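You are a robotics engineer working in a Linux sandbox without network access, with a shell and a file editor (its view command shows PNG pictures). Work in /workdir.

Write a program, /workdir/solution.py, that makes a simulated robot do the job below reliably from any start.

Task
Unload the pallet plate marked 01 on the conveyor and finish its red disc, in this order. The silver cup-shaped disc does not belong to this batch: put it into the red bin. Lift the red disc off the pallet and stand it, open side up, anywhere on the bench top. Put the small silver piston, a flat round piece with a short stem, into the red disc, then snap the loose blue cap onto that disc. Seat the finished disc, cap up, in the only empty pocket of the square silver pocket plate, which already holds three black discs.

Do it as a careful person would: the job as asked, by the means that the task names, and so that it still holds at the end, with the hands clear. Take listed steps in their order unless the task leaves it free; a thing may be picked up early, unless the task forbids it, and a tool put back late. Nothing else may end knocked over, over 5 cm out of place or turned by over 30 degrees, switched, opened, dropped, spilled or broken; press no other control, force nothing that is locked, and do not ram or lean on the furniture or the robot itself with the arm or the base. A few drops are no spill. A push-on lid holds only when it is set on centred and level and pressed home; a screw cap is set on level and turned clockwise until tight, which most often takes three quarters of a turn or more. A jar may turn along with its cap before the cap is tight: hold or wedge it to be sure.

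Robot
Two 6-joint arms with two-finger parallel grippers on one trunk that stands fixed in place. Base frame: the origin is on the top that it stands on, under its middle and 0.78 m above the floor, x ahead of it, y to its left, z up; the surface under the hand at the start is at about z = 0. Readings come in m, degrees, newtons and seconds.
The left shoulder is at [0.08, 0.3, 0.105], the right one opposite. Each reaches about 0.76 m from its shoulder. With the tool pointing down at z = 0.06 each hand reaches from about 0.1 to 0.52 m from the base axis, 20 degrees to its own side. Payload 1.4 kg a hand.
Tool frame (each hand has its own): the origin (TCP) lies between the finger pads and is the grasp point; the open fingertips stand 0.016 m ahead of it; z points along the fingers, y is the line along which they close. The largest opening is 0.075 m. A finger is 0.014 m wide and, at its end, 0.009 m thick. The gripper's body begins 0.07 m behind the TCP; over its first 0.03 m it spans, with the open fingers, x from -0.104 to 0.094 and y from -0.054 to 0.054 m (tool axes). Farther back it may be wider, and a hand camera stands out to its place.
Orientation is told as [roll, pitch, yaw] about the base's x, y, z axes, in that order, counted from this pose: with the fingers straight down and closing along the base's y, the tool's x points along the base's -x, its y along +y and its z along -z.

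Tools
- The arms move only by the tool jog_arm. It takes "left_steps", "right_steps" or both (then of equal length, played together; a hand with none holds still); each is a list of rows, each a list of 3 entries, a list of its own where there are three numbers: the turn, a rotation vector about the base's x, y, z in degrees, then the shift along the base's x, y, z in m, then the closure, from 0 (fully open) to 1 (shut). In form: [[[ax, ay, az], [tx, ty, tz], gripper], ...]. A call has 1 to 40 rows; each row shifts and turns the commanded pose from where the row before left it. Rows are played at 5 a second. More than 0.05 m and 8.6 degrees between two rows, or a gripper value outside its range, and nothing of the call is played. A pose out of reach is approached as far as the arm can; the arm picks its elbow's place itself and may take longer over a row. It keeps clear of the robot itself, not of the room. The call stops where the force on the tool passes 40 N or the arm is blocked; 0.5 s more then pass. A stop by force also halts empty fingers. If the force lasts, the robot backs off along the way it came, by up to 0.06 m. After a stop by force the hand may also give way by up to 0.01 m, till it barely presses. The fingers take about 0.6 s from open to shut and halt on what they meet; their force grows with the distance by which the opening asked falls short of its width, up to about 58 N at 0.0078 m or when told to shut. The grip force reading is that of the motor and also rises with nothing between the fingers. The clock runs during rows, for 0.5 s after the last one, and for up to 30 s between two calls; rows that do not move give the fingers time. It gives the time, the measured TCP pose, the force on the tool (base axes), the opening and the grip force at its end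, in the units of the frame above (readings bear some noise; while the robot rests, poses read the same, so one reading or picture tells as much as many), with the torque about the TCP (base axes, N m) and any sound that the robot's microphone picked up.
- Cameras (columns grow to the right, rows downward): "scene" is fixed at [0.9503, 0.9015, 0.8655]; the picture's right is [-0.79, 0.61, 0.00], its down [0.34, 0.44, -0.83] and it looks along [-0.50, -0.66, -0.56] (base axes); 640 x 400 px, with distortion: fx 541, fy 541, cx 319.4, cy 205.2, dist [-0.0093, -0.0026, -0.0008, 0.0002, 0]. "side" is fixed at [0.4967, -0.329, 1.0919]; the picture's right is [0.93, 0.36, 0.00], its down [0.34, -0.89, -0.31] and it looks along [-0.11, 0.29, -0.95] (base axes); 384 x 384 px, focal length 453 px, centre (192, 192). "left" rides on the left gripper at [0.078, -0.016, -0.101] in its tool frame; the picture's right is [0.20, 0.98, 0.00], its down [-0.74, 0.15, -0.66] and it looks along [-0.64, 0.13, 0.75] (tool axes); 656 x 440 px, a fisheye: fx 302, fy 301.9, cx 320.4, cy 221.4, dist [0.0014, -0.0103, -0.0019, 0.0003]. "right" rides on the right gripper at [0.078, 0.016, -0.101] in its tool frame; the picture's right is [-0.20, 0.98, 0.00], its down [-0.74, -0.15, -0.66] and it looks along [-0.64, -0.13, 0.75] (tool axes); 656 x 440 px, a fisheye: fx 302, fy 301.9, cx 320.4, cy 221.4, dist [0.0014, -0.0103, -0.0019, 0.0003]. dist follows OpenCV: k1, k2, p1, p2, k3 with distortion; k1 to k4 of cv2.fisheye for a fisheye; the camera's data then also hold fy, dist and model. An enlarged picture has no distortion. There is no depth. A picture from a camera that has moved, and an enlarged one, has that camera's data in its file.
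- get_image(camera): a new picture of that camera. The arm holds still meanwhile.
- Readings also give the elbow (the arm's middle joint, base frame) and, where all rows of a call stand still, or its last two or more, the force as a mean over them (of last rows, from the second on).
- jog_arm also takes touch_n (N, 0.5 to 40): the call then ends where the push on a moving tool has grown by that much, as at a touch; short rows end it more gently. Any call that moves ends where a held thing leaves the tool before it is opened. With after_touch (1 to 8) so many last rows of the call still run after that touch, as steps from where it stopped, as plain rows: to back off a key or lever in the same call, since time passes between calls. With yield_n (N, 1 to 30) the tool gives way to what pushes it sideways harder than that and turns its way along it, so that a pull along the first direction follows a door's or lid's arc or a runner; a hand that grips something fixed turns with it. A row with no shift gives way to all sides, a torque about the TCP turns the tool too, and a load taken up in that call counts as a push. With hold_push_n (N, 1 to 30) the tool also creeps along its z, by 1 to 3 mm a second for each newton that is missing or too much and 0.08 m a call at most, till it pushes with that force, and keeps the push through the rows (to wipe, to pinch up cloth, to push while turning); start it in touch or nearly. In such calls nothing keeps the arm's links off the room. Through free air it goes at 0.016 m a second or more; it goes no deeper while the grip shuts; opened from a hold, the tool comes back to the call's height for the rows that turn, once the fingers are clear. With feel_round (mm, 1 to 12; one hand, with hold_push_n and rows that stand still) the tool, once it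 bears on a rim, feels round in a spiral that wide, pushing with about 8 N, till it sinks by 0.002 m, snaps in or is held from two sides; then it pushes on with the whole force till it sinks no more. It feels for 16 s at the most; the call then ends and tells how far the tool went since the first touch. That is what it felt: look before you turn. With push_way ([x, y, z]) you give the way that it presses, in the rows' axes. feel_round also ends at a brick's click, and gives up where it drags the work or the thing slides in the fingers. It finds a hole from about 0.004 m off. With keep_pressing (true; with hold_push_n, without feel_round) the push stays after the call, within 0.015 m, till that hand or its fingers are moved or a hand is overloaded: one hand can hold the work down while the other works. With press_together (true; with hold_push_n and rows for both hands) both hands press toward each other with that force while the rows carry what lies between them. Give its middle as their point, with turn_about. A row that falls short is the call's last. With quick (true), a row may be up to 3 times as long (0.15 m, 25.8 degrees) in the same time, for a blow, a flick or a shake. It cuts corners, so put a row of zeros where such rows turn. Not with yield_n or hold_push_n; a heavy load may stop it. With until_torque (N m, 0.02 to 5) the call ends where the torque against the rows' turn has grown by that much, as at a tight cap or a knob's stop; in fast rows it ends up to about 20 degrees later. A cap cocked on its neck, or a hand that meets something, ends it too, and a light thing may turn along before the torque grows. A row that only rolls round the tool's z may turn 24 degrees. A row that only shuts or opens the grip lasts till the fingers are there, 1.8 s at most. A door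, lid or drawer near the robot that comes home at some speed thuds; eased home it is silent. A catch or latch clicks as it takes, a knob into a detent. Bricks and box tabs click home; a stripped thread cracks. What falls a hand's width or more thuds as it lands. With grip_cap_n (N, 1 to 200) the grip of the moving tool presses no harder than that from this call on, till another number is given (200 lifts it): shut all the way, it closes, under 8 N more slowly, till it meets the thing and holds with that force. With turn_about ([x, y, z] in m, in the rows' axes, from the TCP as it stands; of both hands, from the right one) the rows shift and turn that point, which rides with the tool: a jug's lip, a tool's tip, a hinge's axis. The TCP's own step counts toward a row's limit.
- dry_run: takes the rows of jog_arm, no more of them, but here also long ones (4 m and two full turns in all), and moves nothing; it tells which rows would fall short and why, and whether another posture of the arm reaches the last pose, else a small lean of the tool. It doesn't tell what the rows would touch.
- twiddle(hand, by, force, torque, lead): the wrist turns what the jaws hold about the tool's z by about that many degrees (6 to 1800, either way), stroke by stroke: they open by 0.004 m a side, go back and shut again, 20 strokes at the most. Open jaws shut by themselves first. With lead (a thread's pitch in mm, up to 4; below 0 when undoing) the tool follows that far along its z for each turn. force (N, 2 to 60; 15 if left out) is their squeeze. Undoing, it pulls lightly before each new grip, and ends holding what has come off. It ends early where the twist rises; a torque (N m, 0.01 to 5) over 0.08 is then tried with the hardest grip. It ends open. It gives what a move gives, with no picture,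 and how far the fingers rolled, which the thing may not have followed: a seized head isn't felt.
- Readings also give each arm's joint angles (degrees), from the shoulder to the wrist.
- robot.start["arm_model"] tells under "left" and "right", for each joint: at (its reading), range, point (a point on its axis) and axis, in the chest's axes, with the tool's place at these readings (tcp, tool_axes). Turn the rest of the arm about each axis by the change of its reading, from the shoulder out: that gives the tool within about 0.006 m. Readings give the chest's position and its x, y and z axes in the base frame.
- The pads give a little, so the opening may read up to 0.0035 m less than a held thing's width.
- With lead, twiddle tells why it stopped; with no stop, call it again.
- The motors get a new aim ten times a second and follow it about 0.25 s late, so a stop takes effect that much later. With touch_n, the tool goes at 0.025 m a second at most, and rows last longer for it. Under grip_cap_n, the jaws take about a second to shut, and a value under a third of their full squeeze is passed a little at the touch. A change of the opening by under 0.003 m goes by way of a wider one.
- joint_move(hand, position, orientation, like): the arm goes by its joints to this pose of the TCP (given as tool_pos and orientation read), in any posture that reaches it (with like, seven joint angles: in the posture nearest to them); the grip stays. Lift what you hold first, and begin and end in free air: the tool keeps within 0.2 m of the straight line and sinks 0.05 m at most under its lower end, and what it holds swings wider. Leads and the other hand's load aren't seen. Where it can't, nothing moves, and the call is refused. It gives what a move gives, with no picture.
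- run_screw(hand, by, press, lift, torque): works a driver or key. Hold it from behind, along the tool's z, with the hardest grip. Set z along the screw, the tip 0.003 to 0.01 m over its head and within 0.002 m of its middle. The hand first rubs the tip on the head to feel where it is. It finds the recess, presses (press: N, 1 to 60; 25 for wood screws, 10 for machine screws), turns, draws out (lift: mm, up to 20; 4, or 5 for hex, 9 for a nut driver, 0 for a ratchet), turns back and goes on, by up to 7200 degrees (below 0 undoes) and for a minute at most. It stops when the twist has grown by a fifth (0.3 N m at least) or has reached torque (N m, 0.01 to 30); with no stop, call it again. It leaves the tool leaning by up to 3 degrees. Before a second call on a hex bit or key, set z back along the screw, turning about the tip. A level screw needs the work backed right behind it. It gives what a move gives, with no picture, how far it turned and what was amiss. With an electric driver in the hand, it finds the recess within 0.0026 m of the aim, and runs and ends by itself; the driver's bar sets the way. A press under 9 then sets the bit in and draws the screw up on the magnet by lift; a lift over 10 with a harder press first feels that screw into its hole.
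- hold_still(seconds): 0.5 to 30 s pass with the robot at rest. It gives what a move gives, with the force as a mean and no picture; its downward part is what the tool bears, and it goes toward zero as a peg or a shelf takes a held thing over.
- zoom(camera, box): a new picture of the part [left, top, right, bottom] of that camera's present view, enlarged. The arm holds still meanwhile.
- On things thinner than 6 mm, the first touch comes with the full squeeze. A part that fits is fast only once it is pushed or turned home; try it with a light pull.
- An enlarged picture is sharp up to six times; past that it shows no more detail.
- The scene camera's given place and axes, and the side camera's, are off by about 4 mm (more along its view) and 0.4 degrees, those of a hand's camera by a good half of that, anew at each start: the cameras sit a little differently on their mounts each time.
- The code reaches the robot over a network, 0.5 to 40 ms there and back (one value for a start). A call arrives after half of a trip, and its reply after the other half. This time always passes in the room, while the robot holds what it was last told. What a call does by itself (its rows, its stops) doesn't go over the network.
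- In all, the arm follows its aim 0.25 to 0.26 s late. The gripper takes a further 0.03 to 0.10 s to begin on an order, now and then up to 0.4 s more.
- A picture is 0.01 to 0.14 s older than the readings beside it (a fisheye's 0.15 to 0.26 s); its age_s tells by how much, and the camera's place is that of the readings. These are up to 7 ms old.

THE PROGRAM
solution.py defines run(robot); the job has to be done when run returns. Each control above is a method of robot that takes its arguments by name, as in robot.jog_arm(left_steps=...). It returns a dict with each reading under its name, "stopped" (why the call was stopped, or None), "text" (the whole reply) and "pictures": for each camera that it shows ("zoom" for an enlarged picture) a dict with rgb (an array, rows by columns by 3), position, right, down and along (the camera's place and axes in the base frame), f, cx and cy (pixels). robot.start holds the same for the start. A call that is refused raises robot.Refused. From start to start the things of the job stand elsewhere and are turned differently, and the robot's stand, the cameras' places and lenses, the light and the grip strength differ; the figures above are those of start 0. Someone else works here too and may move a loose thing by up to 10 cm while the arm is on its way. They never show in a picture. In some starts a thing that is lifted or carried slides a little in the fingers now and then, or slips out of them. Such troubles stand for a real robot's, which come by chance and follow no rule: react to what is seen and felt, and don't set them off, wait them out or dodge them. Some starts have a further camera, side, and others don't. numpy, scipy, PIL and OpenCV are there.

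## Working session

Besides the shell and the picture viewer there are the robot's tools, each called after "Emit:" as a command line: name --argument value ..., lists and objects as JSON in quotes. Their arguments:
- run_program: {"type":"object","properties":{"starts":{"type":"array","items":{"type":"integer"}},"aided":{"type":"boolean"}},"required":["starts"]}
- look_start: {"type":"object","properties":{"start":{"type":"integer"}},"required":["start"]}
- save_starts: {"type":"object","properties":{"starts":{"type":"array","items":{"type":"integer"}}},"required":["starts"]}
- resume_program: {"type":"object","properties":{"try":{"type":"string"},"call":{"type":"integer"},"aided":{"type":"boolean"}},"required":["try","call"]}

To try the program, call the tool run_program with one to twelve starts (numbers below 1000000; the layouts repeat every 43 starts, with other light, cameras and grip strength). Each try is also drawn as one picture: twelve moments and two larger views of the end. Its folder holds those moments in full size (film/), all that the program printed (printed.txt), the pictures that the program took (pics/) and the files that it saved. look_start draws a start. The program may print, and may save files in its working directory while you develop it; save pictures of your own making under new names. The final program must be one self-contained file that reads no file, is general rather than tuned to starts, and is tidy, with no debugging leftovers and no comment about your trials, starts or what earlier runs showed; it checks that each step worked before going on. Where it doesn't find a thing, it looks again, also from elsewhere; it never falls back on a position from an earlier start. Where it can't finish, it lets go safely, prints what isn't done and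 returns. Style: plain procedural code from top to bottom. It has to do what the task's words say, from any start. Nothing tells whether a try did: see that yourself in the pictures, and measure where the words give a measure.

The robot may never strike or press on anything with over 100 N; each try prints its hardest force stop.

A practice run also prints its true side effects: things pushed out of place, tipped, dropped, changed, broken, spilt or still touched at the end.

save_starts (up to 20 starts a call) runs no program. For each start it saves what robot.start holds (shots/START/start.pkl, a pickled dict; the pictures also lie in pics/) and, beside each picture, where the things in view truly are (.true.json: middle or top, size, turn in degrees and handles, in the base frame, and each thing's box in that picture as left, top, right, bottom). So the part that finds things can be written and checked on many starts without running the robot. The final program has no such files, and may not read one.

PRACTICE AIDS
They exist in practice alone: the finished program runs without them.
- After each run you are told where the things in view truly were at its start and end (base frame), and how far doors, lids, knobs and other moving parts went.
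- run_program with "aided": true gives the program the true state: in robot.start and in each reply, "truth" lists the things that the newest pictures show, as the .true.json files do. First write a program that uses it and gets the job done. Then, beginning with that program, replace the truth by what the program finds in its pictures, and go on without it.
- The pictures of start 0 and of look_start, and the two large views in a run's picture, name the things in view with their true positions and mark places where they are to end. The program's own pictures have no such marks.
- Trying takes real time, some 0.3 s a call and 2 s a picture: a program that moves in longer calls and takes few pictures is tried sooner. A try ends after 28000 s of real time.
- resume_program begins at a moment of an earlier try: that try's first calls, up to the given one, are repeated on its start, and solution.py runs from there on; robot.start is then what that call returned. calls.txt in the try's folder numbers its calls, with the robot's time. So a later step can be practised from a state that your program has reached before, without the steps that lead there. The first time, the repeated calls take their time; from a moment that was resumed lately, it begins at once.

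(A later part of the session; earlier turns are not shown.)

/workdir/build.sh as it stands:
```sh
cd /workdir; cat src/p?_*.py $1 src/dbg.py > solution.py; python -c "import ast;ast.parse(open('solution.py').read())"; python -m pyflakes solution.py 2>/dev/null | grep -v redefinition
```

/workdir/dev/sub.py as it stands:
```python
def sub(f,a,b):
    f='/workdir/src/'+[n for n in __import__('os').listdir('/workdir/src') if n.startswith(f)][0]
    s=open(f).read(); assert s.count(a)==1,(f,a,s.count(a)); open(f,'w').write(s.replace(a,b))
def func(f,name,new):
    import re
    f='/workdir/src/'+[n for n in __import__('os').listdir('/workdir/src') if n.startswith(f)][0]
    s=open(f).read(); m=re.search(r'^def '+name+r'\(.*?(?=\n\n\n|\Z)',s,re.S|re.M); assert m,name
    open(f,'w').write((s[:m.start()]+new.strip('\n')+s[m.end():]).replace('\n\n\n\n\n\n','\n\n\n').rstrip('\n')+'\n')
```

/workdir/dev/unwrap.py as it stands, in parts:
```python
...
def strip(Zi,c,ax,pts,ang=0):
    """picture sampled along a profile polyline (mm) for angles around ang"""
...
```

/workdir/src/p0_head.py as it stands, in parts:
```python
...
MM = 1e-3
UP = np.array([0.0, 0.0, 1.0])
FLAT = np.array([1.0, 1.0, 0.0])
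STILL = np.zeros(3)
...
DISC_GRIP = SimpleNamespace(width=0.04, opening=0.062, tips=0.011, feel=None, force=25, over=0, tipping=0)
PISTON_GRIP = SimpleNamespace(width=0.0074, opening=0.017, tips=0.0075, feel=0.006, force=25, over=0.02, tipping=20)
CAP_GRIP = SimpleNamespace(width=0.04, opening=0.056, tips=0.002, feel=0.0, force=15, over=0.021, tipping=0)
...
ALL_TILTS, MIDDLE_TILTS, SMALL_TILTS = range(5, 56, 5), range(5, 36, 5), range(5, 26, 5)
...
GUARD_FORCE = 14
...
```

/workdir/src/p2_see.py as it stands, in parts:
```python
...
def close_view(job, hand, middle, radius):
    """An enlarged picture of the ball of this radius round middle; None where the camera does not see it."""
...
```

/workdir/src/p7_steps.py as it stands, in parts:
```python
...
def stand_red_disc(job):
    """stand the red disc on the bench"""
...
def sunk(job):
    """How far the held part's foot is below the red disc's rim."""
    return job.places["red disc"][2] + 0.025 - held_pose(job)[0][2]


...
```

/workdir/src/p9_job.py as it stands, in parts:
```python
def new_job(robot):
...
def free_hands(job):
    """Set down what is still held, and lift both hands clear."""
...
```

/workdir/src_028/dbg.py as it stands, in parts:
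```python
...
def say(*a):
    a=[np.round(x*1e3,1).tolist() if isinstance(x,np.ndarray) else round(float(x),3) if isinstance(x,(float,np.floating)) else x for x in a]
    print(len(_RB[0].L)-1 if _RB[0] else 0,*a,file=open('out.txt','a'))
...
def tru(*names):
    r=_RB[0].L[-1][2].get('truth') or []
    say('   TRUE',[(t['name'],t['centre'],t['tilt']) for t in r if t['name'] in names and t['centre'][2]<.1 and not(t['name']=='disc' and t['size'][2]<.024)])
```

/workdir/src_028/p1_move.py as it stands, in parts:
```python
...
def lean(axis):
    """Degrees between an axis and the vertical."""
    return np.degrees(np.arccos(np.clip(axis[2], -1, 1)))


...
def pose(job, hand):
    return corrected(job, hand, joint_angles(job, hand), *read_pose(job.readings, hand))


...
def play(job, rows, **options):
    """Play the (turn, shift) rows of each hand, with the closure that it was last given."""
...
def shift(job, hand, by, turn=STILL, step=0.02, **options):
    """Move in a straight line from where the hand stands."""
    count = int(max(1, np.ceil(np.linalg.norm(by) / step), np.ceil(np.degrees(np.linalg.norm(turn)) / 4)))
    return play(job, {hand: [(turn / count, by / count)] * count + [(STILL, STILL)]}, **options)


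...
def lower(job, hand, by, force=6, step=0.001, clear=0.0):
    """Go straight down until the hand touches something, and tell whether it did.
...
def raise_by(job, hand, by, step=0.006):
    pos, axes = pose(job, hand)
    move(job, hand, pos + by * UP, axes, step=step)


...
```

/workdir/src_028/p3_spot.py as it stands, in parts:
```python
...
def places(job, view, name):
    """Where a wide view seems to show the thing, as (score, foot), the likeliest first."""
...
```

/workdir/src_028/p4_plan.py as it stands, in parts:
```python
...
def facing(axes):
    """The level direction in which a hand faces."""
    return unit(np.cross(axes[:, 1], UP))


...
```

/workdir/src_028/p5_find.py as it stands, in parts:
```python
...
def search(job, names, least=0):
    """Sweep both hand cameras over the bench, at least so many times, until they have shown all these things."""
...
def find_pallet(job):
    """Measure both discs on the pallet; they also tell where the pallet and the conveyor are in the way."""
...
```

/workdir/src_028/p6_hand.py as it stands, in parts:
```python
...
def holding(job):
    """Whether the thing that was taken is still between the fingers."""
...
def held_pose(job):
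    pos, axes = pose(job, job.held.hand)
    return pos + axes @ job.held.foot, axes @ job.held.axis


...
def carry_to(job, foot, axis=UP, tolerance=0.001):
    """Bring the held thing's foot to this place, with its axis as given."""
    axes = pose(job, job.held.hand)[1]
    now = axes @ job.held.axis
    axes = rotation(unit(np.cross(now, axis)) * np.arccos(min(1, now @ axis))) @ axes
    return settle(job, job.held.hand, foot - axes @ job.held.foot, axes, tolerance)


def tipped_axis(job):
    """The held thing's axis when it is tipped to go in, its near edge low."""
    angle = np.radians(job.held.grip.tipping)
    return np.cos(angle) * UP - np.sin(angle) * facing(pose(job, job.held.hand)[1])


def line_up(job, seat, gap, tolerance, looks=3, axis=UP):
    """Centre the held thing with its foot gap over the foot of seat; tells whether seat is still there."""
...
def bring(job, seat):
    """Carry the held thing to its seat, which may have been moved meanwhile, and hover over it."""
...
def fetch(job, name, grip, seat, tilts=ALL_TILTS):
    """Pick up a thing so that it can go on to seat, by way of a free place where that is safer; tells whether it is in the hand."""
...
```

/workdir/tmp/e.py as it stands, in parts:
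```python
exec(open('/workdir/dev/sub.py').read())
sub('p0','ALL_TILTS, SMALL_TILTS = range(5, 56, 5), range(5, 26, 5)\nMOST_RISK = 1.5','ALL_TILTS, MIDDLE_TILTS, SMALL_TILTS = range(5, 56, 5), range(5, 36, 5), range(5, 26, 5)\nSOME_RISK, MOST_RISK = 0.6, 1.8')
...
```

```bash
cd /workdir && cat > dev/h.py <<'E'
import sys,glob,re,ast,numpy as np
for run in sorted(glob.glob('/workdir/runs/'+sys.argv[1]+'*')):
    print(run[-11:]); row=''; y=None
    for l in open(run+'/out.txt'):
        w=l.split()
        if ' plan ' in l and '#' not in l: plan=l.strip()
        if '--- error' in l:
            if not row: print(plan)
            row=l.split('error')[1].strip()+' @'+w[0]
        elif not row: continue
        elif w[1] in('hooked','drawn','levelled','lowered'):
            row+=' %s%s'%(w[1][:2],re.search(r'\[.*\]',l).group().replace(' ',''))
            if w[1]=='lowered': row+=' %.0f'%float(w[-1])
        elif 'held' in l and 'fit' in l: row+=' f%.2f'%float(w[5])
        elif '#' in l: row+=' STOP'+w[5] if 'stopped' in l else ' '+l[10:50]
        elif 'failed' in l: row+=' FAIL'
        elif 'TRUE' in l:
            T=dict((n,(np.array(p)*1e3,t)) for n,p,t in ast.literal_eval(l.split('TRUE')[1].strip()))
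            print(row,'=>',(T['piston'][0]-T['disc'][0]*[1,1,0]).round().tolist() if len(T)>1 else T,T.get('piston',[0,None])[1],T.get('disc',[0,None])[1]); row=' '
E
python dev/h.py 029
```

```text
029_start12
57 plan right 35 [0] 0.183 0.063
0 0 0 @60 f0.91 ho[1.3,4.1,1.9] dr[-0.7,-1.9,0.3] le[-2.4,-5.6,-2.1] lo[-3.3,-8.9,-6.0] 1 => [0.0, 0.0, 26.0] 1 0
0 0 1.5 @68 f0.91 ho[0.9,4.2,2.4] dr[-1.2,-1.4,2.4] le[-2.0,-5.8,-0.7] STOP4 lo[-1.2,-6.0,-1.0] 0 => [-2.0, -4.0, 33.0] 0 0
0 0 -2 @76 f0.91 ho[1.5,3.3,2.4] dr[-0.2,-1.5,2.3] le[-2.1,-6.7,-0.9] lo[-3.6,-9.9,-4.8] 0 => [0.0, 0.0, 26.0] 1 0
2 1.5 0 @84 f0.91 ho[1.1,3.7,1.5] dr[-0.2,-0.4,3.1] le[-2.0,-4.6,0.1] STOP5 lo[-2.7,-5.4,-0.2] 0 => [0.0, 0.0, 32.0] 2 0
-2 -1.5 0 @93 f0.91 ho[0.5,3.9,0.7] dr[-0.8,-0.8,0.8] le[-3.2,-6.2,-1.7] STOP8 lo[-3.9,-9.4,-5.8] 0 => [0.0, -1.0, 26.0] 1 0
0 3 0 @102 f0.88 ho[2.1,4.0,1.8] dr[-0.9,-3.0,1.8] le[-2.5,-10.0,-3.2] lo[-3.5,-12.5,-6.2] 0 => [0.0, 0.0, 26.0] 1 0
0 0 0 @113 f0.90 ho[2.2,3.6,1.8] dr[0.5,-0.9,2.5] le[-3.8,-7.0,-1.5] lo[-4.7,-10.0,-6.6] 0 => [0.0, -1.0, 26.0] 1 0
  => [0.0, 0.0, 13.0] 0 0
029_start17
65 plan right 35 [0] 0.187 0.067
0 0 0 @68 f0.88 ho[2.1,4.1,2.2] dr[-0.4,-2.6,2.1] le[-4.3,-8.6,-0.4] STOP7 lo[-4.7,-9.8,-1.9] 0 => [-1.0, -3.0, 33.0] 1 0
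0 0 1.5 @77 f0.86 ho[1.8,4.0,1.4] dr[-1.8,-1.5,1.0] le[-4.2,-6.5,-1.1] STOP8 lo[-5.1,-8.3,-3.6] 0 => [-3.0, -5.0, 33.0] 1 0
0 0 -2 @86 f0.88 ho[1.7,4.1,1.8] dr[-1.9,-3.2,0.4] le[-4.3,-8.2,-1.4] lo[-6.0,-10.8,-5.9] 0 => [-1.0, -1.0, 27.0] 2 0
2 1.5 0 @95 f0.83 ho[1.1,3.8,1.9] dr[-0.5,-2.3,1.4] le[-3.8,-7.0,-1.7] STOP5 lo[-3.7,-7.2,-1.7] 0 => [0.0, -1.0, 33.0] 2 0
-2 -1.5 0 @104 f0.86 ho[2.7,3.1,2.8] dr[0.1,-1.7,3.1] le[-2.0,-7.6,-0.1] STOP6 lo[-3.1,-9.2,-2.2] 0 => [-1.0, -3.0, 33.0] 1 0
0 3 0 @113 f0.88 ho[2.2,4.7,2.3] dr[-3.4,-3.8,1.0] le[-6.5,-9.8,-3.5] lo[-6.6,-12.2,-6.8] 1 => [0.0, -1.0, 28.0] 1 0
0 0 0 @126 f0.88 ho[1.5,3.1,0.2] dr[-0.5,-1.3,2.0] le[-3.3,-6.0,-0.8] STOP6 lo[-3.6,-7.0,-2.2] 0 => [-1.0, -2.0, 33.0] 2 0
  => [0.0, 0.0, 13.0] 0 0
029_start20
76 plan left 40 [30] 0.374 0.224
0 0 0 @80 f0.93 ho[3.2,-1.0,0.8] dr[-3.0,1.4,-0.5] le[-5.0,5.4,0.0] STOP8 lo[-1.5,1.4,1.1] 13 => [-1.0, -3.0, 34.0] 2 0
0 0 1.5 @89 f0.73 FAIL ho[3.4,-1.0,1.7] dr[-1.1,0.6,0.6] le[-5.1,6.1,-2.7] lo[-5.1,4.5,-4.0] 11 => [-5.0, 0.0, 33.0] 3 0
0 0 -2 @98 f0.88 ho[4.3,-1.0,2.6] dr[-3.8,0.4,0.1] le[-2.5,-0.8,0.3] STOP3 lo[-2.5,-1.2,1.4] 2 => [-1.0, -2.0, 33.0] 1 0
2 1.5 0 @109 f0.77 ho[4.0,-0.4,1.5] dr[-1.8,0.5,0.8] le[-4.9,2.6,-4.6] lo[-6.5,4.4,-10.4] 0 => [0.0, 1.0, 19.0] 2 0
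-2 -1.5 0 @119 f0.76 ho[4.0,-1.1,2.2] dr[-3.6,1.2,-1.1] le[-4.6,2.4,-4.9] lo[-6.4,4.1,-8.4] 1 => [-1.0, 0.0, 26.0] 5 0
0 3 0 @129 f0.79 ho[4.1,-0.8,2.3] dr[-2.4,1.7,0.1] le[-5.5,2.4,-5.5] lo[-6.7,4.1,-7.6] 1 => [0.0, 0.0, 27.0] 3 0
/029_start9
61 plan left 30 [0] 0.149 0.059
0 0 0 @64 f0.95 ho[4.6,0.7,1.4] dr[-3.9,-0.4,1.4] le[-8.5,0.1,-10.0] lo[-8.8,0.4,-10.0] 0 => [0.0, 0.0, 22.0] 1 0
0 0 1.5 @75 f0.90 ho[4.3,0.3,2.4] dr[-0.5,2.6,1.2] le[-6.4,1.6,-8.4] lo[-6.6,1.3,-8.6] 0 => [0.0, 0.0, 26.0] 1 0
0 0 -2 @84 f0.93 ho[1.3,-1.0,-0.9] dr[-5.5,-1.1,0.0] le[-9.0,-1.7,-5.3] lo[-9.0,-1.6,-5.5] 0 => [-1.0, 0.0, 26.0] 1 0
2 1.5 0 @97 f0.95 ho[3.8,1.0,2.3] dr[-2.1,0.1,1.8] le[-8.1,-0.3,-6.8] lo[-8.2,-0.0,-7.1] 0 => [0.0, 0.0, 26.0] 1 0
-2 -1.5 0 @105 f0.93 ho[4.3,-0.8,1.2] dr[-0.5,-0.2,0.5] le[-6.7,-1.0,-7.2] lo[-6.8,-0.5,-7.5] 0 => [-1.0, 0.0, 26.0] 2 0
0 3 0 @114 f0.91 ho[5.1,0.3,2.1] dr[-8.8,1.7,-1.0] le[-13.4,1.8,-7.9] lo[-13.4,1.4,-7.9] 0 => [-1.0, 0.0, 26.0] 1 0
0 0 0 @127 f0.93 ho[4.4,0.5,1.6] dr[-2.4,-0.1,1.8] le[-7.5,-1.3,-6.8] lo[-7.7,-0.9,-7.3] 1 => [-1.0, 0.0, 25.0] 2 0
  => [0.0, 0.0, 13.0] 0 0
```

```bash
cd /workdir && python - <<'E'
exec(open('/workdir/dev/sub.py').read())
sub('p0','tips=0.0075, feel=0.006, force=25, over=0.02, tipping=20','tips=0.0075, feel=0.006, force=50, over=0.02, tipping=13')
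E
cat > dev/x12.py <<'E'


def variant(job, axis, error, kind):
    hand, rim = job.held.hand, job.places["red disc"] + 0.025 * UP + error
    ahead = facing(pose(job, hand)[1])
    side = np.cross(UP, ahead)
    carry_to(job, rim + 0.002 * ahead + 0.007 * UP, axis, 0.0008)
    say('drawn', held_pose(job)[0] - rim)
    lower(job, hand, 0.017, clear=0.004)
    say('hooked', held_pose(job)[0] - rim)
    turn = np.radians(PISTON_GRIP.tipping) * side
    foot = (held_pose(job)[0] - pose(job, hand)[0]).tolist()
    if kind == 1:
        play(job, {hand: [(STILL, -0.001 * ahead)] * 5 + [(turn / 8, -0.0005 * ahead)] * 8}, hold_push_n=3, push_way=[0, 0, -1], turn_about=foot)
    elif kind == 2:
        play(job, {hand: [(STILL, -0.001 * ahead - 0.0002 * UP)] * 5 + [(turn / 8, -0.0005 * ahead - 0.0002 * UP)] * 8 + [(STILL, STILL)]}, turn_about=foot, touch_n=GUARD_FORCE)
    say('levelled', held_pose(job)[0] - rim, lean(held_pose(job)[1]))
    if sunk(job) < 0.008:
        lower(job, hand, 0.009 - sunk(job))
    say('lowered', held_pose(job)[0] - rim, lean(held_pose(job)[1]))


def run(robot):
    job = new_job(robot)
    search(job, ["red disc on the pallet", "piston", "pocket"], least=2)
    find_pallet(job)
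    if not stand_red_disc(job): free_hands(job); stand_red_disc(job)
    for _ in range(2):
        if fetch(job, "piston", PISTON_GRIP, "red disc", MIDDLE_TILTS) and bring(job, "red disc"): break
    else: return
    hand, axis = job.held.hand, tipped_axis(job)
    ahead = facing(pose(job, hand)[1]); side = np.cross(UP, ahead)
    trials = [(k, a, s) for a, s in ((0, 0), (0, 0), (1.5, 1), (-1.5, -1), (0, 2), (0, 0)) for k in (1, 2)]
    for n, (k, a, s) in enumerate(trials):
        say('--- error', 'V%d' % k, a, s)
        if not line_up(job, "red disc", 0.048, 0.002, looks=1, axis=axis):
            say('line up failed')
            if not holding(job): return
        variant(job, axis, MM * (a * ahead + s * side), k)
        if not holding(job): return
        close_view(job, hand, held_pose(job)[0], 0.04)
        tru('piston', 'disc')
        raise_by(job, hand, 0.026, step=0.003)
        job.places["red disc"] = held_pose(job)[0] * FLAT
E
sh build.sh dev/x12.py; echo ok
```

```text
ok
```

Emit:
run_program --starts '[20,12,17]' --aided true

```text
start 20: the program ran to its end; ended at 340 s after 203 calls; force stops 0; side effects: piston is still touched; picture: runs/030_start20/film.png
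truly, at the start (base frame, m): disc middle [0.564, -0.065, 0.161], turned 0.0 degrees; rejects bin middle [0.28, -0.295, 0.025], turned -26.0 degrees; disc middle [0.564, 0.061, 0.161], turned 0.0 degrees; work bench top [0.225, 0.35, 0.0], turned 0.0 degrees; piston middle [0.116, 0.122, 0.008], turned 100.0 degrees; silver plate second pocket top [0.213, 0.073, 0.008], turned 0.0 degrees; conveyor stop button middle [0.432, 0.349, 0.06], slid to -0.0 (shut 0.0, open 0.004); emergency stop middle [0.49, 0.349, 0.081], slid to 0.0 (shut 0.0, open 0.008); conveyor start button middle [0.432, 0.388, 0.06], slid to -0.0 (shut 0.0, open 0.004); belt speed dial middle [0.441, 0.435, 0.064], turned to 0.0 degrees (shut -45.0, open 45.0); destination switch middle [0.443, 0.503, 0.064], turned to -45.0 degrees (shut -45.0, open 45.0); main switch middle [0.496, 0.503, 0.064], turned to 90.0 degrees (shut 0.0, open 90.0); parts scale middle [0.588, -0.4, 0.009], turned 0.0 degrees; cap middle [0.279, 0.073, 0.031], turned 0.0 degrees; disc tray middle [0.265, 0.5, 0.008], turned 0.0 degrees; disc middle [0.279, 0.073, 0.019], turned 0.0 degrees
truly, at the end (base frame, m): disc middle [0.564, -0.065, 0.161], turned 0.0 degrees; rejects bin middle [0.28, -0.295, 0.025], turned -26.0 degrees; disc middle [0.385, 0.123, 0.013], turned 47.0 degrees; work bench top [0.225, 0.35, 0.0], turned 0.0 degrees; piston middle [0.386, 0.123, 0.046], turned -163.0 degrees; silver plate second pocket top [0.213, 0.073, 0.008], turned 0.0 degrees; cap middle [0.279, 0.073, 0.031], turned 0.0 degrees; disc middle [0.279, 0.073, 0.019], turned 0.0 degrees; disc middle [0.279, 0.007, 0.019], turned 0.0 degrees; pocket plate middle [0.246, 0.04, 0.008], turned 0.0 degrees; disc middle [0.213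, 0.007, 0.019], turned 0.0 degrees; conveyor stop button middle [0.432, 0.349, 0.06], slid to -0.0 (shut 0.0, open 0.004); emergency stop middle [0.49, 0.349, 0.081], slid to 0.0 (shut 0.0, open 0.008); pallet plate middle [0.595, -0.002, 0.13], turned 0.0 degrees; conveyor start button middle [0.432, 0.388, 0.06], slid to -0.0 (shut 0.0, open 0.004); belt speed dial middle [0.441, 0.435, 0.064], turned to 0.0 degrees (shut -45.0, open 45.0)
truly, parts that move: conveyor stop button slides from 0 (shut) to 4 (open) mm: -0 at the start, -0 to -0 on the way, -0 at the end; emergency stop slides from 0 (shut) to 8 (open) mm: 0 at the start, 0 to 0 on the way, 0 at the end; conveyor start button slides from 0 (shut) to 4 (open) mm: -0 at the start, -0 to -0 on the way, -0 at the end; belt speed dial turns from -45 (shut) to 45 (open) degrees: 0 at the start, 0 to 0 on the way, 0 at the end; destination switch turns from -45 (shut) to 45 (open) degrees: -45 at the start, -45 to -45 on the way, -45 at the end; main switch turns from 0 (shut) to 90 (open) degrees: 90 at the start, 90 to 90 on the way, 90 at the end; pallet gate slides from 0 (shut) to 24 (open) mm: 0 at the start, 0 to 0 on the way, 0 at the end

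start 12: the program ran to its end; ended at 266 s after 157 calls; force stops 0; side effects: disc pallet is still touched; piston is still touched; picture: runs/030_start12/film.png
truly, at the start (base frame, m): disc middle [0.514, -0.215, 0.161], turned 0.0 degrees; rejects bin middle [0.401, -0.179, 0.025], turned -56.0 degrees; disc middle [0.514, -0.089, 0.161], turned 0.0 degrees; work bench top [0.175, 0.2, 0.0], turned 0.0 degrees; piston middle [0.185, 0.092, 0.008], turned 66.0 degrees; silver plate second pocket top [0.297, 0.096, 0.008], turned 0.0 degrees; belt speed dial middle [0.391, 0.285, 0.064], turned to 0.0 degrees (shut -45.0, open 45.0); destination switch middle [0.393, 0.353, 0.064], turned to -45.0 degrees (shut -45.0, open 45.0); conveyor start button middle [0.382, 0.238, 0.06], slid to -0.0 (shut 0.0, open 0.004); main switch middle [0.446, 0.353, 0.064], turned to 90.0 degrees (shut 0.0, open 90.0); emergency stop middle [0.44, 0.199, 0.081], slid to 0.0 (shut 0.0, open 0.008); conveyor stop button middle [0.382, 0.199, 0.06], slid to -0.0 (shut 0.0, open 0.004); pallet gate middle [0.421, 0.45, 0.135], slid to 0.0 (shut 0.0, open 0.024); pallet plate middle [0.545, -0.152, 0.13], turned 0.0 degrees; cap middle [0.363, 0.096, 0.031], turned 0.0 degrees; disc tray middle [0.215, 0.35, 0.008], turned 0.0 degrees
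truly, at the end (base frame, m): disc middle [0.514, -0.215, 0.161], turned 0.0 degrees; rejects bin middle [0.401, -0.179, 0.025], turned -56.0 degrees; disc middle [0.14, -0.056, 0.039], turned 43.0 degrees; work bench top [0.175, 0.2, 0.0], turned 0.0 degrees; piston middle [0.14, -0.057, 0.046], turned 61.0 degrees; silver plate second pocket top [0.297, 0.096, 0.008], turned 0.0 degrees; cap middle [0.2, -0.097, 0.004], turned 0.0 degrees; disc middle [0.297, 0.03, 0.019], turned 0.0 degrees; pallet gate middle [0.421, 0.45, 0.135], slid to 0.0 (shut 0.0, open 0.024); disc tray middle [0.215, 0.35, 0.008], turned 0.0 degrees; measure button middle [0.286, 0.56, 0.027], slid to -0.0 (shut 0.0, open 0.004); destination switch middle [0.393, 0.353, 0.064], turned to -45.0 degrees (shut -45.0, open 45.0); pocket plate middle [0.33, 0.063, 0.008], turned 0.0 degrees; disc middle [0.363, 0.03, 0.019], turned 0.0 degrees; belt speed dial middle [0.391, 0.285, 0.064], turned to 0.0 degrees (shut -45.0, open 45.0); main switch middle [0.446, 0.353, 0.064], turned to 90.0 degrees (shut 0.0, open 90.0)
truly, parts that move: belt speed dial turns from -45 (shut) to 45 (open) degrees: 0 at the start, 0 to 0 on the way, 0 at the end; destination switch turns from -45 (shut) to 45 (open) degrees: -45 at the start, -45 to -45 on the way, -45 at the end; conveyor start button slides from 0 (shut) to 4 (open) mm: -0 at the start, -0 to -0 on the way, -0 at the end; main switch turns from 0 (shut) to 90 (open) degrees: 90 at the start, 90 to 90 on the way, 90 at the end; emergency stop slides from 0 (shut) to 8 (open) mm: 0 at the start, 0 to 0 on the way, 0 at the end; conveyor stop button slides from 0 (shut) to 4 (open) mm: -0 at the start, -0 to -0 on the way, -0 at the end; pallet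 gate slides from 0 (shut) to 24 (open) mm: 0 at the start, 0 to 0 on the way, 0 at the end; measure button slides from 0 (shut) to 4 (open) mm: -0 at the start, -0 to -0 on the way, -0 at the end

start 17: the program ran to its end; ended at 261 s after 176 calls; force stops 0; side effects: piston is still touched; picture: runs/030_start17/film.png
truly, at the start (base frame, m): disc middle [0.564, -0.265, 0.161], turned 0.0 degrees; rejects bin middle [0.224, -0.336, 0.025], turned 110.0 degrees; disc middle [0.564, -0.139, 0.161], turned 0.0 degrees; work bench top [0.225, 0.15, 0.0], turned 0.0 degrees; piston middle [0.162, 0.093, 0.008], turned 163.0 degrees; silver plate second pocket top [0.347, -0.009, 0.008], turned 0.0 degrees; destination switch middle [0.443, 0.303, 0.064], turned to -45.0 degrees (shut -45.0, open 45.0); belt speed dial middle [0.441, 0.235, 0.064], turned to 0.0 degrees (shut -45.0, open 45.0); main switch middle [0.496, 0.303, 0.064], turned to 90.0 degrees (shut 0.0, open 90.0); pallet gate middle [0.471, 0.4, 0.135], slid to 0.0 (shut 0.0, open 0.024); conveyor start button middle [0.432, 0.188, 0.06], slid to -0.0 (shut 0.0, open 0.004); conveyor stop button middle [0.432, 0.149, 0.06], slid to -0.0 (shut 0.0, open 0.004); disc tray middle [0.265, 0.3, 0.008], turned 0.0 degrees; emergency stop middle [0.49, 0.149, 0.081], slid to 0.0 (shut 0.0, open 0.008); cap middle [0.25, -0.202, 0.004], turned 0.0 degrees; pallet plate middle [0.595, -0.202, 0.13], turned 0.0 degrees
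truly, at the end (base frame, m): disc middle [0.564, -0.265, 0.161], turned 0.0 degrees; rejects bin middle [0.224, -0.336, 0.025], turned 110.0 degrees; disc middle [0.2, -0.063, 0.013], turned 48.0 degrees; work bench top [0.225, 0.15, 0.0], turned 0.0 degrees; piston middle [0.2, -0.063, 0.058], turned 137.0 degrees; silver plate second pocket top [0.347, -0.009, 0.008], turned 0.0 degrees; disc middle [0.347, -0.075, 0.019], turned 0.0 degrees; cap middle [0.25, -0.202, 0.004], turned 0.0 degrees; pocket plate middle [0.38, -0.042, 0.008], turned 0.0 degrees; measure button middle [0.336, 0.51, 0.027], slid to -0.0 (shut 0.0, open 0.004); disc middle [0.413, -0.075, 0.019], turned 0.0 degrees; cap middle [0.413, -0.009, 0.031], turned 0.0 degrees; disc middle [0.413, -0.009, 0.019], turned 0.0 degrees; disc tray middle [0.265, 0.3, 0.008], turned 0.0 degrees; pallet gate middle [0.471, 0.4, 0.135], slid to 0.0 (shut 0.0, open 0.024); destination switch middle [0.443, 0.303, 0.064], turned to -45.0 degrees (shut -45.0, open 45.0)
truly, parts that move: destination switch turns from -45 (shut) to 45 (open) degrees: -45 at the start, -45 to -45 on the way, -45 at the end; belt speed dial turns from -45 (shut) to 45 (open) degrees: 0 at the start, 0 to 0 on the way, 0 at the end; main switch turns from 0 (shut) to 90 (open) degrees: 90 at the start, 90 to 90 on the way, 90 at the end; pallet gate slides from 0 (shut) to 24 (open) mm: 0 at the start, 0 to 0 on the way, 0 at the end; conveyor start button slides from 0 (shut) to 4 (open) mm: -0 at the start, -0 to -0 on the way, -0 at the end; conveyor stop button slides from 0 (shut) to 4 (open) mm: -0 at the start, -0 to -0 on the way, -0 at the end; emergency stop slides from 0 (shut) to 8 (open) mm: 0 at the start,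 0 to 0 on the way, 0 at the end; measure button slides from 0 (shut) to 4 (open) mm: -0 at the start, -0 to -0 on the way, -0 at the end
```

```bash
cd /workdir && python dev/h.py 030
```

```text
030_start12
56 plan right 28 [0] 0.141 0.063
V1 0 0 @59 f0.93 dr[0.5,2.0,8.1] STOP13 ho[0.6,4.7,-0.8] le[0.9,5.9,-1.9] STOP3 STOP7 lo[0.9,6.6,-2.1] 4 => [0.0, -1.0, 30.0] 10 3
V2 0 0 @68 f0.58 FAIL dr[0.3,1.7,7.8] STOP18 ho[1.1,4.4,-5.8] le[-0.1,1.1,-4.4] STOP6 lo[-0.8,-1.7,-7.2] 1 => [0.0, -1.0, 26.0] 8 0
V1 0 0 @77 f0.49 FAIL dr[0.3,1.5,7.4] STOP17 ho[1.1,2.9,-5.6] le[0.1,1.9,-9.1] lo[0.1,1.9,-9.1] 2 => [0.0, -1.0, 24.0] 9 0
V2 0 0 @85 f0.44 FAIL dr[1.2,1.5,7.6] STOP17 ho[1.3,2.1,-6.2] le[-1.2,-5.8,-6.6] lo[-1.9,-6.7,-8.6] 0 => [0.0, -1.0, 24.0] 7 1
V1 1.5 1 @93 f0.57 FAIL dr[0.9,2.4,7.2] STOP18 ho[-0.2,3.4,-7.0] le[0.1,2.3,-10.7] lo[0.1,2.3,-10.7] 2 => [0.0, -1.0, 23.0] 9 0
V2 1.5 1 @101 f0.41 FAIL dr[0.8,1.9,7.4] STOP18 ho[0.7,2.4,-7.4] le[-2.8,-6.5,-7.6] lo[-3.1,-6.6,-9.2] 0 => [0.0, 0.0, 24.0] 7 0
V1 -1.5 -1 @110 f0.45 FAIL dr[0.6,1.9,7.0] STOP18 ho[0.5,1.8,-7.8] le[0.0,2.4,-10.7] lo[0.0,2.4,-10.7] 2 => [-1.0, -1.0, 22.0] 9 2
V2 -1.5 -1 @118 f0.42 FAIL dr[0.8,1.3,7.8] STOP19 ho[0.0,1.9,-8.0] le[-2.6,-7.6,-9.3] lo[-2.6,-7.6,-9.3] 0 => [0.0, -1.0, 23.0] 6 1
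V1 0 2 @125 f0.40 FAIL dr[0.8,1.9,8.2] STOP19 ho[0.6,2.3,-8.2] le[0.5,1.5,-11.7] lo[0.5,1.5,-11.7] 2 => [0.0, -1.0, 21.0] 9 2
V2 0 2 @132 f0.36 FAIL dr[0.2,2.0,6.7] STOP18 ho[0.2,1.2,-8.7] le[-3.0,-6.7,-9.5] lo[-3.0,-6.7,-9.5] 0 => [0.0, -1.0, 23.0] 7 2
V1 0 0 @140 f0.36 FAIL dr[0.0,2.4,7.3] STOP19 ho[0.3,2.4,-8.7] le[-0.5,2.2,-12.1] lo[-0.5,2.2,-12.1] 2 => [0.0, -1.0, 21.0] 9 3
V2 0 0 @149 f0.36 FAIL dr[0.1,2.2,6.7] ho[0.1,2.2,-9.3] le[-2.8,-5.3,-11.4] lo[-2.8,-5.3,-11.4] 0 => [-1.0, 0.0, 21.0] 6 2
030_start17
64 plan right 28 [0] 0.14 0.062
V1 0 0 @67 f0.88 dr[0.7,1.3,7.4] STOP14 ho[2.0,3.1,-1.6] le[-3.3,-4.0,-6.8] lo[-3.5,-4.4,-8.5] 0 => [0.0, 0.0, 25.0] 2 0
V2 0 0 @76 f0.90 dr[1.6,1.7,7.9] STOP13 ho[1.0,3.3,-0.7] le[-2.9,-4.4,-0.8] lo[-3.9,-6.4,-9.5] 0 => [0.0, 0.0, 25.0] 2 0
V1 0 0 @84 f0.85 dr[0.6,1.6,6.9] STOP12 ho[2.5,4.0,-0.8] le[-3.1,-3.3,-11.0] lo[-3.1,-3.3,-11.0] 0 => [0.0, 0.0, 24.0] 2 0
V2 0 0 @92 f0.87 dr[1.6,1.7,6.7] STOP13 ho[2.1,4.5,-0.7] le[-3.3,-3.5,-2.0] lo[-3.7,-5.1,-8.6] 0 => [0.0, 0.0, 26.0] 2 0
V1 1.5 1 @102 f0.85 dr[0.7,1.3,7.7] STOP11 ho[0.4,1.9,0.0] le[-0.7,-0.3,-2.1] STOP3 STOP4 STOP6 lo[0.3,0.2,-1.8] 2 => [1.0, 3.0, 33.0] 3 0
V2 1.5 1 @112 f0.87 dr[1.2,1.6,6.6] STOP12 ho[1.9,3.2,0.1] le[-2.8,-5.0,-0.7] STOP4 lo[-2.9,-5.2,-1.2] 0 => [-1.0, -1.0, 33.0] 1 0
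V1 -1.5 -1 @121 f0.87 dr[1.5,1.3,7.3] STOP13 ho[2.7,2.6,-1.4] le[-3.5,-4.7,-10.6] lo[-3.5,-4.7,-10.6] 0 => [0.0, 0.0, 24.0] 1 0
V2 -1.5 -1 @130 f0.88 dr[1.1,1.8,8.5] STOP16 ho[2.3,5.1,-1.5] le[-3.4,-4.9,-2.4] lo[-4.1,-6.3,-8.7] 0 => [-1.0, -1.0, 25.0] 2 0
V1 0 2 @138 f0.87 dr[1.2,1.2,6.0] STOP11 ho[2.2,3.2,0.1] le[1.0,-1.0,-2.5] STOP2 STOP3 STOP6 lo[1.1,-0.2,-2.3] 2 => [0.0, 1.0, 32.0] 3 0
V2 0 2 @150 f0.87 dr[1.0,2.1,6.8] STOP12 ho[1.8,3.8,-0.1] le[-3.3,-3.8,-1.5] lo[-4.2,-4.8,-7.5] 0 => [-1.0, -1.0, 27.0] 1 0
V1 0 0 @159 f0.85 dr[1.0,2.0,7.4] STOP13 ho[2.0,3.7,-0.5] le[-3.1,-4.6,-10.6] lo[-3.1,-4.6,-10.6] 0 => [-1.0, 0.0, 24.0] 1 0
V2 0 0 @166 f0.87 dr[0.6,1.9,7.2] STOP12 ho[2.1,4.3,-0.3] le[-2.0,-5.0,-0.7] STOP4 lo[-2.4,-4.9,-0.9] 0 => [0.0, -1.0, 33.0] 1 0
030_start20
99 plan left 28 [0] 0.213 0.135
V1 0 0 @102 f0.93 dr[1.4,-1.1,6.9] STOP16 ho[5.4,-3.0,-0.9] le[-3.5,1.5,-12.7] lo[-3.5,1.5,-12.7] 1 => [-2.0, 1.0, 22.0] 24 0
V2 0 0 @110 f0.87 dr[2.2,-1.1,7.2] STOP19 ho[5.9,-4.3,-5.0] le[-0.8,-0.9,-7.6] lo[-0.9,-1.0,-8.0] 2 => [-5.0, 1.0, 33.0] 7 0
V1 0 0 @120 f0.93 dr[1.6,-0.4,7.2] STOP17 ho[4.8,-3.9,-1.8] le[-2.0,0.6,-19.2] lo[-2.0,0.6,-19.2] 1 => [0.0, 0.0, 14.0] 4 0
V2 0 0 @127 f0.33 FAIL dr[2.0,-0.7,8.2] ho[1.8,-0.5,-8.5] le[-3.5,2.7,-11.9] lo[-3.5,2.7,-11.9] 0 => [0.0, 0.0, 21.0] 3 0
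V1 1.5 1 @135 f0.93 dr[1.7,-0.5,7.6] STOP16 ho[6.4,-4.2,-0.1] le[-4.0,2.0,-15.4] lo[-4.0,2.0,-15.4] 0 => [-1.0, 1.0, 17.0] 3 0
V2 1.5 1 @143 f0.92 dr[1.9,-0.5,7.0] STOP14 ho[5.3,-1.8,0.0] le[-4.0,2.3,-4.4] lo[-5.0,3.7,-7.8] 0 => [-1.0, 0.0, 24.0] 2 0
V1 -1.5 -1 @152 f0.93 dr[1.3,-0.8,7.4] ho[0.8,-0.5,-9.4] le[-1.1,-0.1,-18.9] lo[-1.1,-0.1,-18.9] 1 => [0.0, 0.0, 14.0] 4 0
V2 -1.5 -1 @160 f0.32 FAIL dr[2.2,-0.8,8.4] ho[1.9,-1.6,-8.4] le[-3.6,1.9,-12.6] lo[-3.6,1.9,-12.6] 0 => [-1.0, 1.0, 20.0] 3 0
V1 0 2 @168 f0.93 dr[1.2,-0.7,7.9] STOP17 ho[6.8,-2.4,-0.7] le[-1.6,1.6,-18.7] lo[-1.6,1.6,-18.7] 1 => [1.0, 0.0, 14.0] 3 0
V2 0 2 @175 f0.93 dr[1.9,-1.1,8.4] STOP17 ho[7.6,-3.8,-0.6] le[-0.7,1.0,-4.7] lo[-1.7,1.3,-9.4] 1 => [0.0, 0.0, 23.0] 3 0
V1 0 0 @183 f0.93 dr[1.8,-0.9,7.2] STOP14 ho[5.1,-4.4,-0.3] le[4.6,-2.9,-0.6] STOP4 STOP5 STOP6 lo[6.0,-4.0,0.3] 3 => [2.0, -1.0, 33.0] 5 0
V2 0 0 @194 f0.95 dr[1.2,-1.2,7.6] STOP15 ho[5.6,-3.0,-0.4] le[-4.1,2.0,-4.8] lo[-5.9,2.8,-9.3] 0 => [-1.0, 0.0, 23.0] 2 0
```

```bash
cd /workdir && python - <<'E'
s=open('dev/x12.py').read()
a=s.index('def variant'); b=s.index('def run')
s=s[:a]+'''def variant(job, axis, error, kind):
    hand, rim = job.held.hand, job.places["red disc"] + 0.025 * UP + error
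    ahead = facing(pose(job, hand)[1])
    side = np.cross(UP, ahead)
    carry_to(job, rim + 0.002 * ahead + 0.007 * UP, axis, 0.0008)
    say('drawn', held_pose(job)[0] - rim)
    shift(job, hand, (rim + 0.002 * ahead - held_pose(job)[0]), step=0.002)
    say('hooked', held_pose(job)[0] - rim)
    turn = np.radians(1) * side
    foot = (held_pose(job)[0] - pose(job, hand)[0]).tolist()
    if kind == 1:
        rows = [(0, 1, 0.5)] * 5 + [(1.5, 0.7, 0.6)] * 6 + [(1, 0.3, 1.2)] * 4 + [(0, 0, 0)]
        play(job, {hand: [(a * turn, -MM * (b * ahead + c * UP)) for a, b, c in rows]}, turn_about=foot, touch_n=8)
    elif kind == 2:
        aim, angles = held_pose(job)[0][2], [13, 13, 13, 13, 10, 7, 4, 2, -2, -6, -9, -9, -9, -6, -3, 0]
        for n, (before, angle) in enumerate(zip(angles, angles[1:])):
            down = np.clip(aim - held_pose(job)[0][2] + 0.003, 0, 0.002)
            aim -= down
            play(job, {hand: [((before - angle) * turn, -0.0015 * np.sign(angle) * ahead - down * UP)]},
                 turn_about=(held_pose(job)[0] - pose(job, hand)[0]).tolist())
            if sunk(job) > 0.004: break
        say('# stopped in row a', 'n%d' % n)
        shift(job, hand, STILL, angle * turn, turn_about=(held_pose(job)[0] - pose(job, hand)[0]).tolist())
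    say('levelled', held_pose(job)[0] - rim, lean(held_pose(job)[1]))
    if sunk(job) < 0.008:
        lower(job, hand, 0.009 - sunk(job))
    say('lowered', held_pose(job)[0] - rim, lean(held_pose(job)[1]))


'''+s[b:]
s=s.replace("say('# stopped in row a', 'n%d' % n)","say('# stopped in row', 'n%d' % n)")
open('dev/x12.py','w').write(s)
E
sh build.sh dev/x12.py; echo ok
```

```text
ok
```

Emit:
run_program --starts '[20,12,17]' --aided true

```text
start 20: the program ran to its end; ended at 282 s after 236 calls; force stops 0; side effects: piston is still touched; picture: runs/031_start20/film.png
truly, at the start (base frame, m): disc middle [0.564, -0.065, 0.161], turned 0.0 degrees; rejects bin middle [0.28, -0.295, 0.025], turned -26.0 degrees; disc middle [0.564, 0.061, 0.161], turned 0.0 degrees; work bench top [0.225, 0.35, 0.0], turned 0.0 degrees; piston middle [0.116, 0.122, 0.008], turned 100.0 degrees; silver plate second pocket top [0.213, 0.073, 0.008], turned 0.0 degrees; conveyor stop button middle [0.432, 0.349, 0.06], slid to -0.0 (shut 0.0, open 0.004); emergency stop middle [0.49, 0.349, 0.081], slid to 0.0 (shut 0.0, open 0.008); conveyor start button middle [0.432, 0.388, 0.06], slid to -0.0 (shut 0.0, open 0.004); belt speed dial middle [0.441, 0.435, 0.064], turned to 0.0 degrees (shut -45.0, open 45.0); destination switch middle [0.443, 0.503, 0.064], turned to -45.0 degrees (shut -45.0, open 45.0); main switch middle [0.496, 0.503, 0.064], turned to 90.0 degrees (shut 0.0, open 90.0); parts scale middle [0.588, -0.4, 0.009], turned 0.0 degrees; cap middle [0.279, 0.073, 0.031], turned 0.0 degrees; disc tray middle [0.265, 0.5, 0.008], turned 0.0 degrees; disc middle [0.279, 0.073, 0.019], turned 0.0 degrees
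truly, at the end (base frame, m): disc middle [0.564, -0.065, 0.161], turned 0.0 degrees; rejects bin middle [0.28, -0.295, 0.025], turned -26.0 degrees; disc middle [0.421, -0.182, 0.013], turned -69.0 degrees; work bench top [0.225, 0.35, 0.0], turned 0.0 degrees; piston middle [0.421, -0.183, 0.036], turned 171.0 degrees; silver plate second pocket top [0.213, 0.073, 0.008], turned 0.0 degrees; disc middle [0.279, 0.007, 0.019], turned 0.0 degrees; pallet plate middle [0.595, -0.002, 0.13], turned 0.0 degrees; disc middle [0.213, 0.007, 0.019], turned 0.0 degrees; pocket plate middle [0.246, 0.04, 0.008], turned 0.0 degrees; cap middle [0.279, 0.073, 0.031], turned 0.0 degrees; parts scale middle [0.588, -0.4, 0.009], turned 0.0 degrees; disc middle [0.279, 0.073, 0.019], turned 0.0 degrees; cap middle [0.116, -0.12, 0.004], turned 0.0 degrees; parts scale tare button middle [0.64, -0.462, 0.019], slid to -0.0 (shut 0.0, open 0.002)
truly, parts that move: conveyor stop button slides from 0 (shut) to 4 (open) mm: -0 at the start, -0 to -0 on the way, -0 at the end; emergency stop slides from 0 (shut) to 8 (open) mm: 0 at the start, 0 to 0 on the way, 0 at the end; conveyor start button slides from 0 (shut) to 4 (open) mm: -0 at the start, -0 to -0 on the way, -0 at the end; belt speed dial turns from -45 (shut) to 45 (open) degrees: 0 at the start, 0 to 0 on the way, 0 at the end; destination switch turns from -45 (shut) to 45 (open) degrees: -45 at the start, -45 to -45 on the way, -45 at the end; main switch turns from 0 (shut) to 90 (open) degrees: 90 at the start, 90 to 90 on the way, 90 at the end; pallet gate slides from 0 (shut) to 24 (open) mm: 0 at the start, 0 to 0 on the way, 0 at the end; parts scale tare button slides from 0 (shut) to 2 (open) mm: -0 at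 the start, -0 to -0 on the way, -0 at the end

start 12: the program ran to its end; ended at 286 s after 231 calls; force stops 0; side effects: piston is still touched; picture: runs/031_start12/film.png
truly, at the start (base frame, m): disc middle [0.514, -0.215, 0.161], turned 0.0 degrees; rejects bin middle [0.401, -0.179, 0.025], turned -56.0 degrees; disc middle [0.514, -0.089, 0.161], turned 0.0 degrees; work bench top [0.175, 0.2, 0.0], turned 0.0 degrees; piston middle [0.185, 0.092, 0.008], turned 66.0 degrees; silver plate second pocket top [0.297, 0.096, 0.008], turned 0.0 degrees; belt speed dial middle [0.391, 0.285, 0.064], turned to 0.0 degrees (shut -45.0, open 45.0); destination switch middle [0.393, 0.353, 0.064], turned to -45.0 degrees (shut -45.0, open 45.0); conveyor start button middle [0.382, 0.238, 0.06], slid to -0.0 (shut 0.0, open 0.004); main switch middle [0.446, 0.353, 0.064], turned to 90.0 degrees (shut 0.0, open 90.0); emergency stop middle [0.44, 0.199, 0.081], slid to 0.0 (shut 0.0, open 0.008); conveyor stop button middle [0.382, 0.199, 0.06], slid to -0.0 (shut 0.0, open 0.004); pallet gate middle [0.421, 0.45, 0.135], slid to 0.0 (shut 0.0, open 0.024); pallet plate middle [0.545, -0.152, 0.13], turned 0.0 degrees; cap middle [0.363, 0.096, 0.031], turned 0.0 degrees; disc tray middle [0.215, 0.35, 0.008], turned 0.0 degrees
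truly, at the end (base frame, m): disc middle [0.514, -0.215, 0.161], turned 0.0 degrees; rejects bin middle [0.401, -0.179, 0.025], turned -56.0 degrees; disc middle [0.18, 0.04, 0.013], turned 64.0 degrees; work bench top [0.175, 0.2, 0.0], turned 0.0 degrees; piston middle [0.18, 0.041, 0.047], turned 94.0 degrees; silver plate second pocket top [0.297, 0.096, 0.008], turned 0.0 degrees; disc middle [0.297, 0.03, 0.019], turned 0.0 degrees; cap middle [0.2, -0.097, 0.004], turned 0.0 degrees; pocket plate middle [0.33, 0.063, 0.008], turned 0.0 degrees; disc middle [0.363, 0.03, 0.019], turned 0.0 degrees; cap middle [0.363, 0.096, 0.031], turned 0.0 degrees; disc middle [0.363, 0.096, 0.019], turned 0.0 degrees; conveyor stop button middle [0.382, 0.199, 0.06], slid to -0.0 (shut 0.0, open 0.004); conveyor start button middle [0.382, 0.238, 0.06], slid to -0.0 (shut 0.0, open 0.004); emergency stop middle [0.44, 0.199, 0.081], slid to 0.0 (shut 0.0, open 0.008); disc tray middle [0.215, 0.35, 0.008], turned 0.0 degrees
truly, parts that move: belt speed dial turns from -45 (shut) to 45 (open) degrees: 0 at the start, 0 to 0 on the way, 0 at the end; destination switch turns from -45 (shut) to 45 (open) degrees: -45 at the start, -45 to -45 on the way, -45 at the end; conveyor start button slides from 0 (shut) to 4 (open) mm: -0 at the start, -0 to -0 on the way, -0 at the end; main switch turns from 0 (shut) to 90 (open) degrees: 90 at the start, 90 to 90 on the way, 90 at the end; emergency stop slides from 0 (shut) to 8 (open) mm: 0 at the start, 0 to 0 on the way, 0 at the end; conveyor stop button slides from 0 (shut) to 4 (open) mm: -0 at the start, -0 to -0 on the way, -0 at the end; pallet gate slides from 0 (shut) to 24 (open) mm: 0 at the start, 0 to 0 on the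 way, 0 at the end; measure button slides from 0 (shut) to 4 (open) mm: -0 at the start, -0 to -0 on the way, -0 at the end

start 17: the program ran to its end; ended at 280 s after 246 calls; force stops 0; side effects: piston is still touched; picture: runs/031_start17/film.png
truly, at the start (base frame, m): disc middle [0.564, -0.265, 0.161], turned 0.0 degrees; rejects bin middle [0.224, -0.336, 0.025], turned 110.0 degrees; disc middle [0.564, -0.139, 0.161], turned 0.0 degrees; work bench top [0.225, 0.15, 0.0], turned 0.0 degrees; piston middle [0.162, 0.093, 0.008], turned 163.0 degrees; silver plate second pocket top [0.347, -0.009, 0.008], turned 0.0 degrees; destination switch middle [0.443, 0.303, 0.064], turned to -45.0 degrees (shut -45.0, open 45.0); belt speed dial middle [0.441, 0.235, 0.064], turned to 0.0 degrees (shut -45.0, open 45.0); main switch middle [0.496, 0.303, 0.064], turned to 90.0 degrees (shut 0.0, open 90.0); pallet gate middle [0.471, 0.4, 0.135], slid to 0.0 (shut 0.0, open 0.024); conveyor start button middle [0.432, 0.188, 0.06], slid to -0.0 (shut 0.0, open 0.004); conveyor stop button middle [0.432, 0.149, 0.06], slid to -0.0 (shut 0.0, open 0.004); disc tray middle [0.265, 0.3, 0.008], turned 0.0 degrees; emergency stop middle [0.49, 0.149, 0.081], slid to 0.0 (shut 0.0, open 0.008); cap middle [0.25, -0.202, 0.004], turned 0.0 degrees; pallet plate middle [0.595, -0.202, 0.13], turned 0.0 degrees
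truly, at the end (base frame, m): disc middle [0.564, -0.265, 0.161], turned 0.0 degrees; rejects bin middle [0.224, -0.336, 0.025], turned 110.0 degrees; disc middle [0.207, -0.04, 0.013], turned 53.0 degrees; work bench top [0.225, 0.15, 0.0], turned 0.0 degrees; piston middle [0.209, -0.036, 0.057], turned 139.0 degrees; silver plate second pocket top [0.347, -0.009, 0.008], turned 0.0 degrees; disc middle [0.347, -0.075, 0.019], turned 0.0 degrees; pocket plate middle [0.38, -0.042, 0.008], turned 0.0 degrees; cap middle [0.25, -0.202, 0.004], turned 0.0 degrees; cap middle [0.413, -0.009, 0.031], turned 0.0 degrees; disc middle [0.413, -0.009, 0.019], turned 0.0 degrees; disc middle [0.413, -0.075, 0.019], turned 0.0 degrees; measure button middle [0.336, 0.51, 0.027], slid to -0.0 (shut 0.0, open 0.004); disc tray middle [0.265, 0.3, 0.008], turned 0.0 degrees; pallet gate middle [0.471, 0.4, 0.135], slid to 0.0 (shut 0.0, open 0.024); destination switch middle [0.443, 0.303, 0.064], turned to -45.0 degrees (shut -45.0, open 45.0)
truly, parts that move: destination switch turns from -45 (shut) to 45 (open) degrees: -45 at the start, -45 to -45 on the way, -45 at the end; belt speed dial turns from -45 (shut) to 45 (open) degrees: 0 at the start, 0 to 0 on the way, 0 at the end; main switch turns from 0 (shut) to 90 (open) degrees: 90 at the start, 90 to 90 on the way, 90 at the end; pallet gate slides from 0 (shut) to 24 (open) mm: 0 at the start, 0 to 0 on the way, 0 at the end; conveyor start button slides from 0 (shut) to 4 (open) mm: -0 at the start, -0 to -0 on the way, -0 at the end; conveyor stop button slides from 0 (shut) to 4 (open) mm: -0 at the start, -0 to -0 on the way, -0 at the end; emergency stop slides from 0 (shut) to 8 (open) mm: 0 at the start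, 0 to 0 on the way, 0 at the end; measure button slides from 0 (shut) to 4 (open) mm: -0 at the start, -0 to -0 on the way, -0 at the end
```

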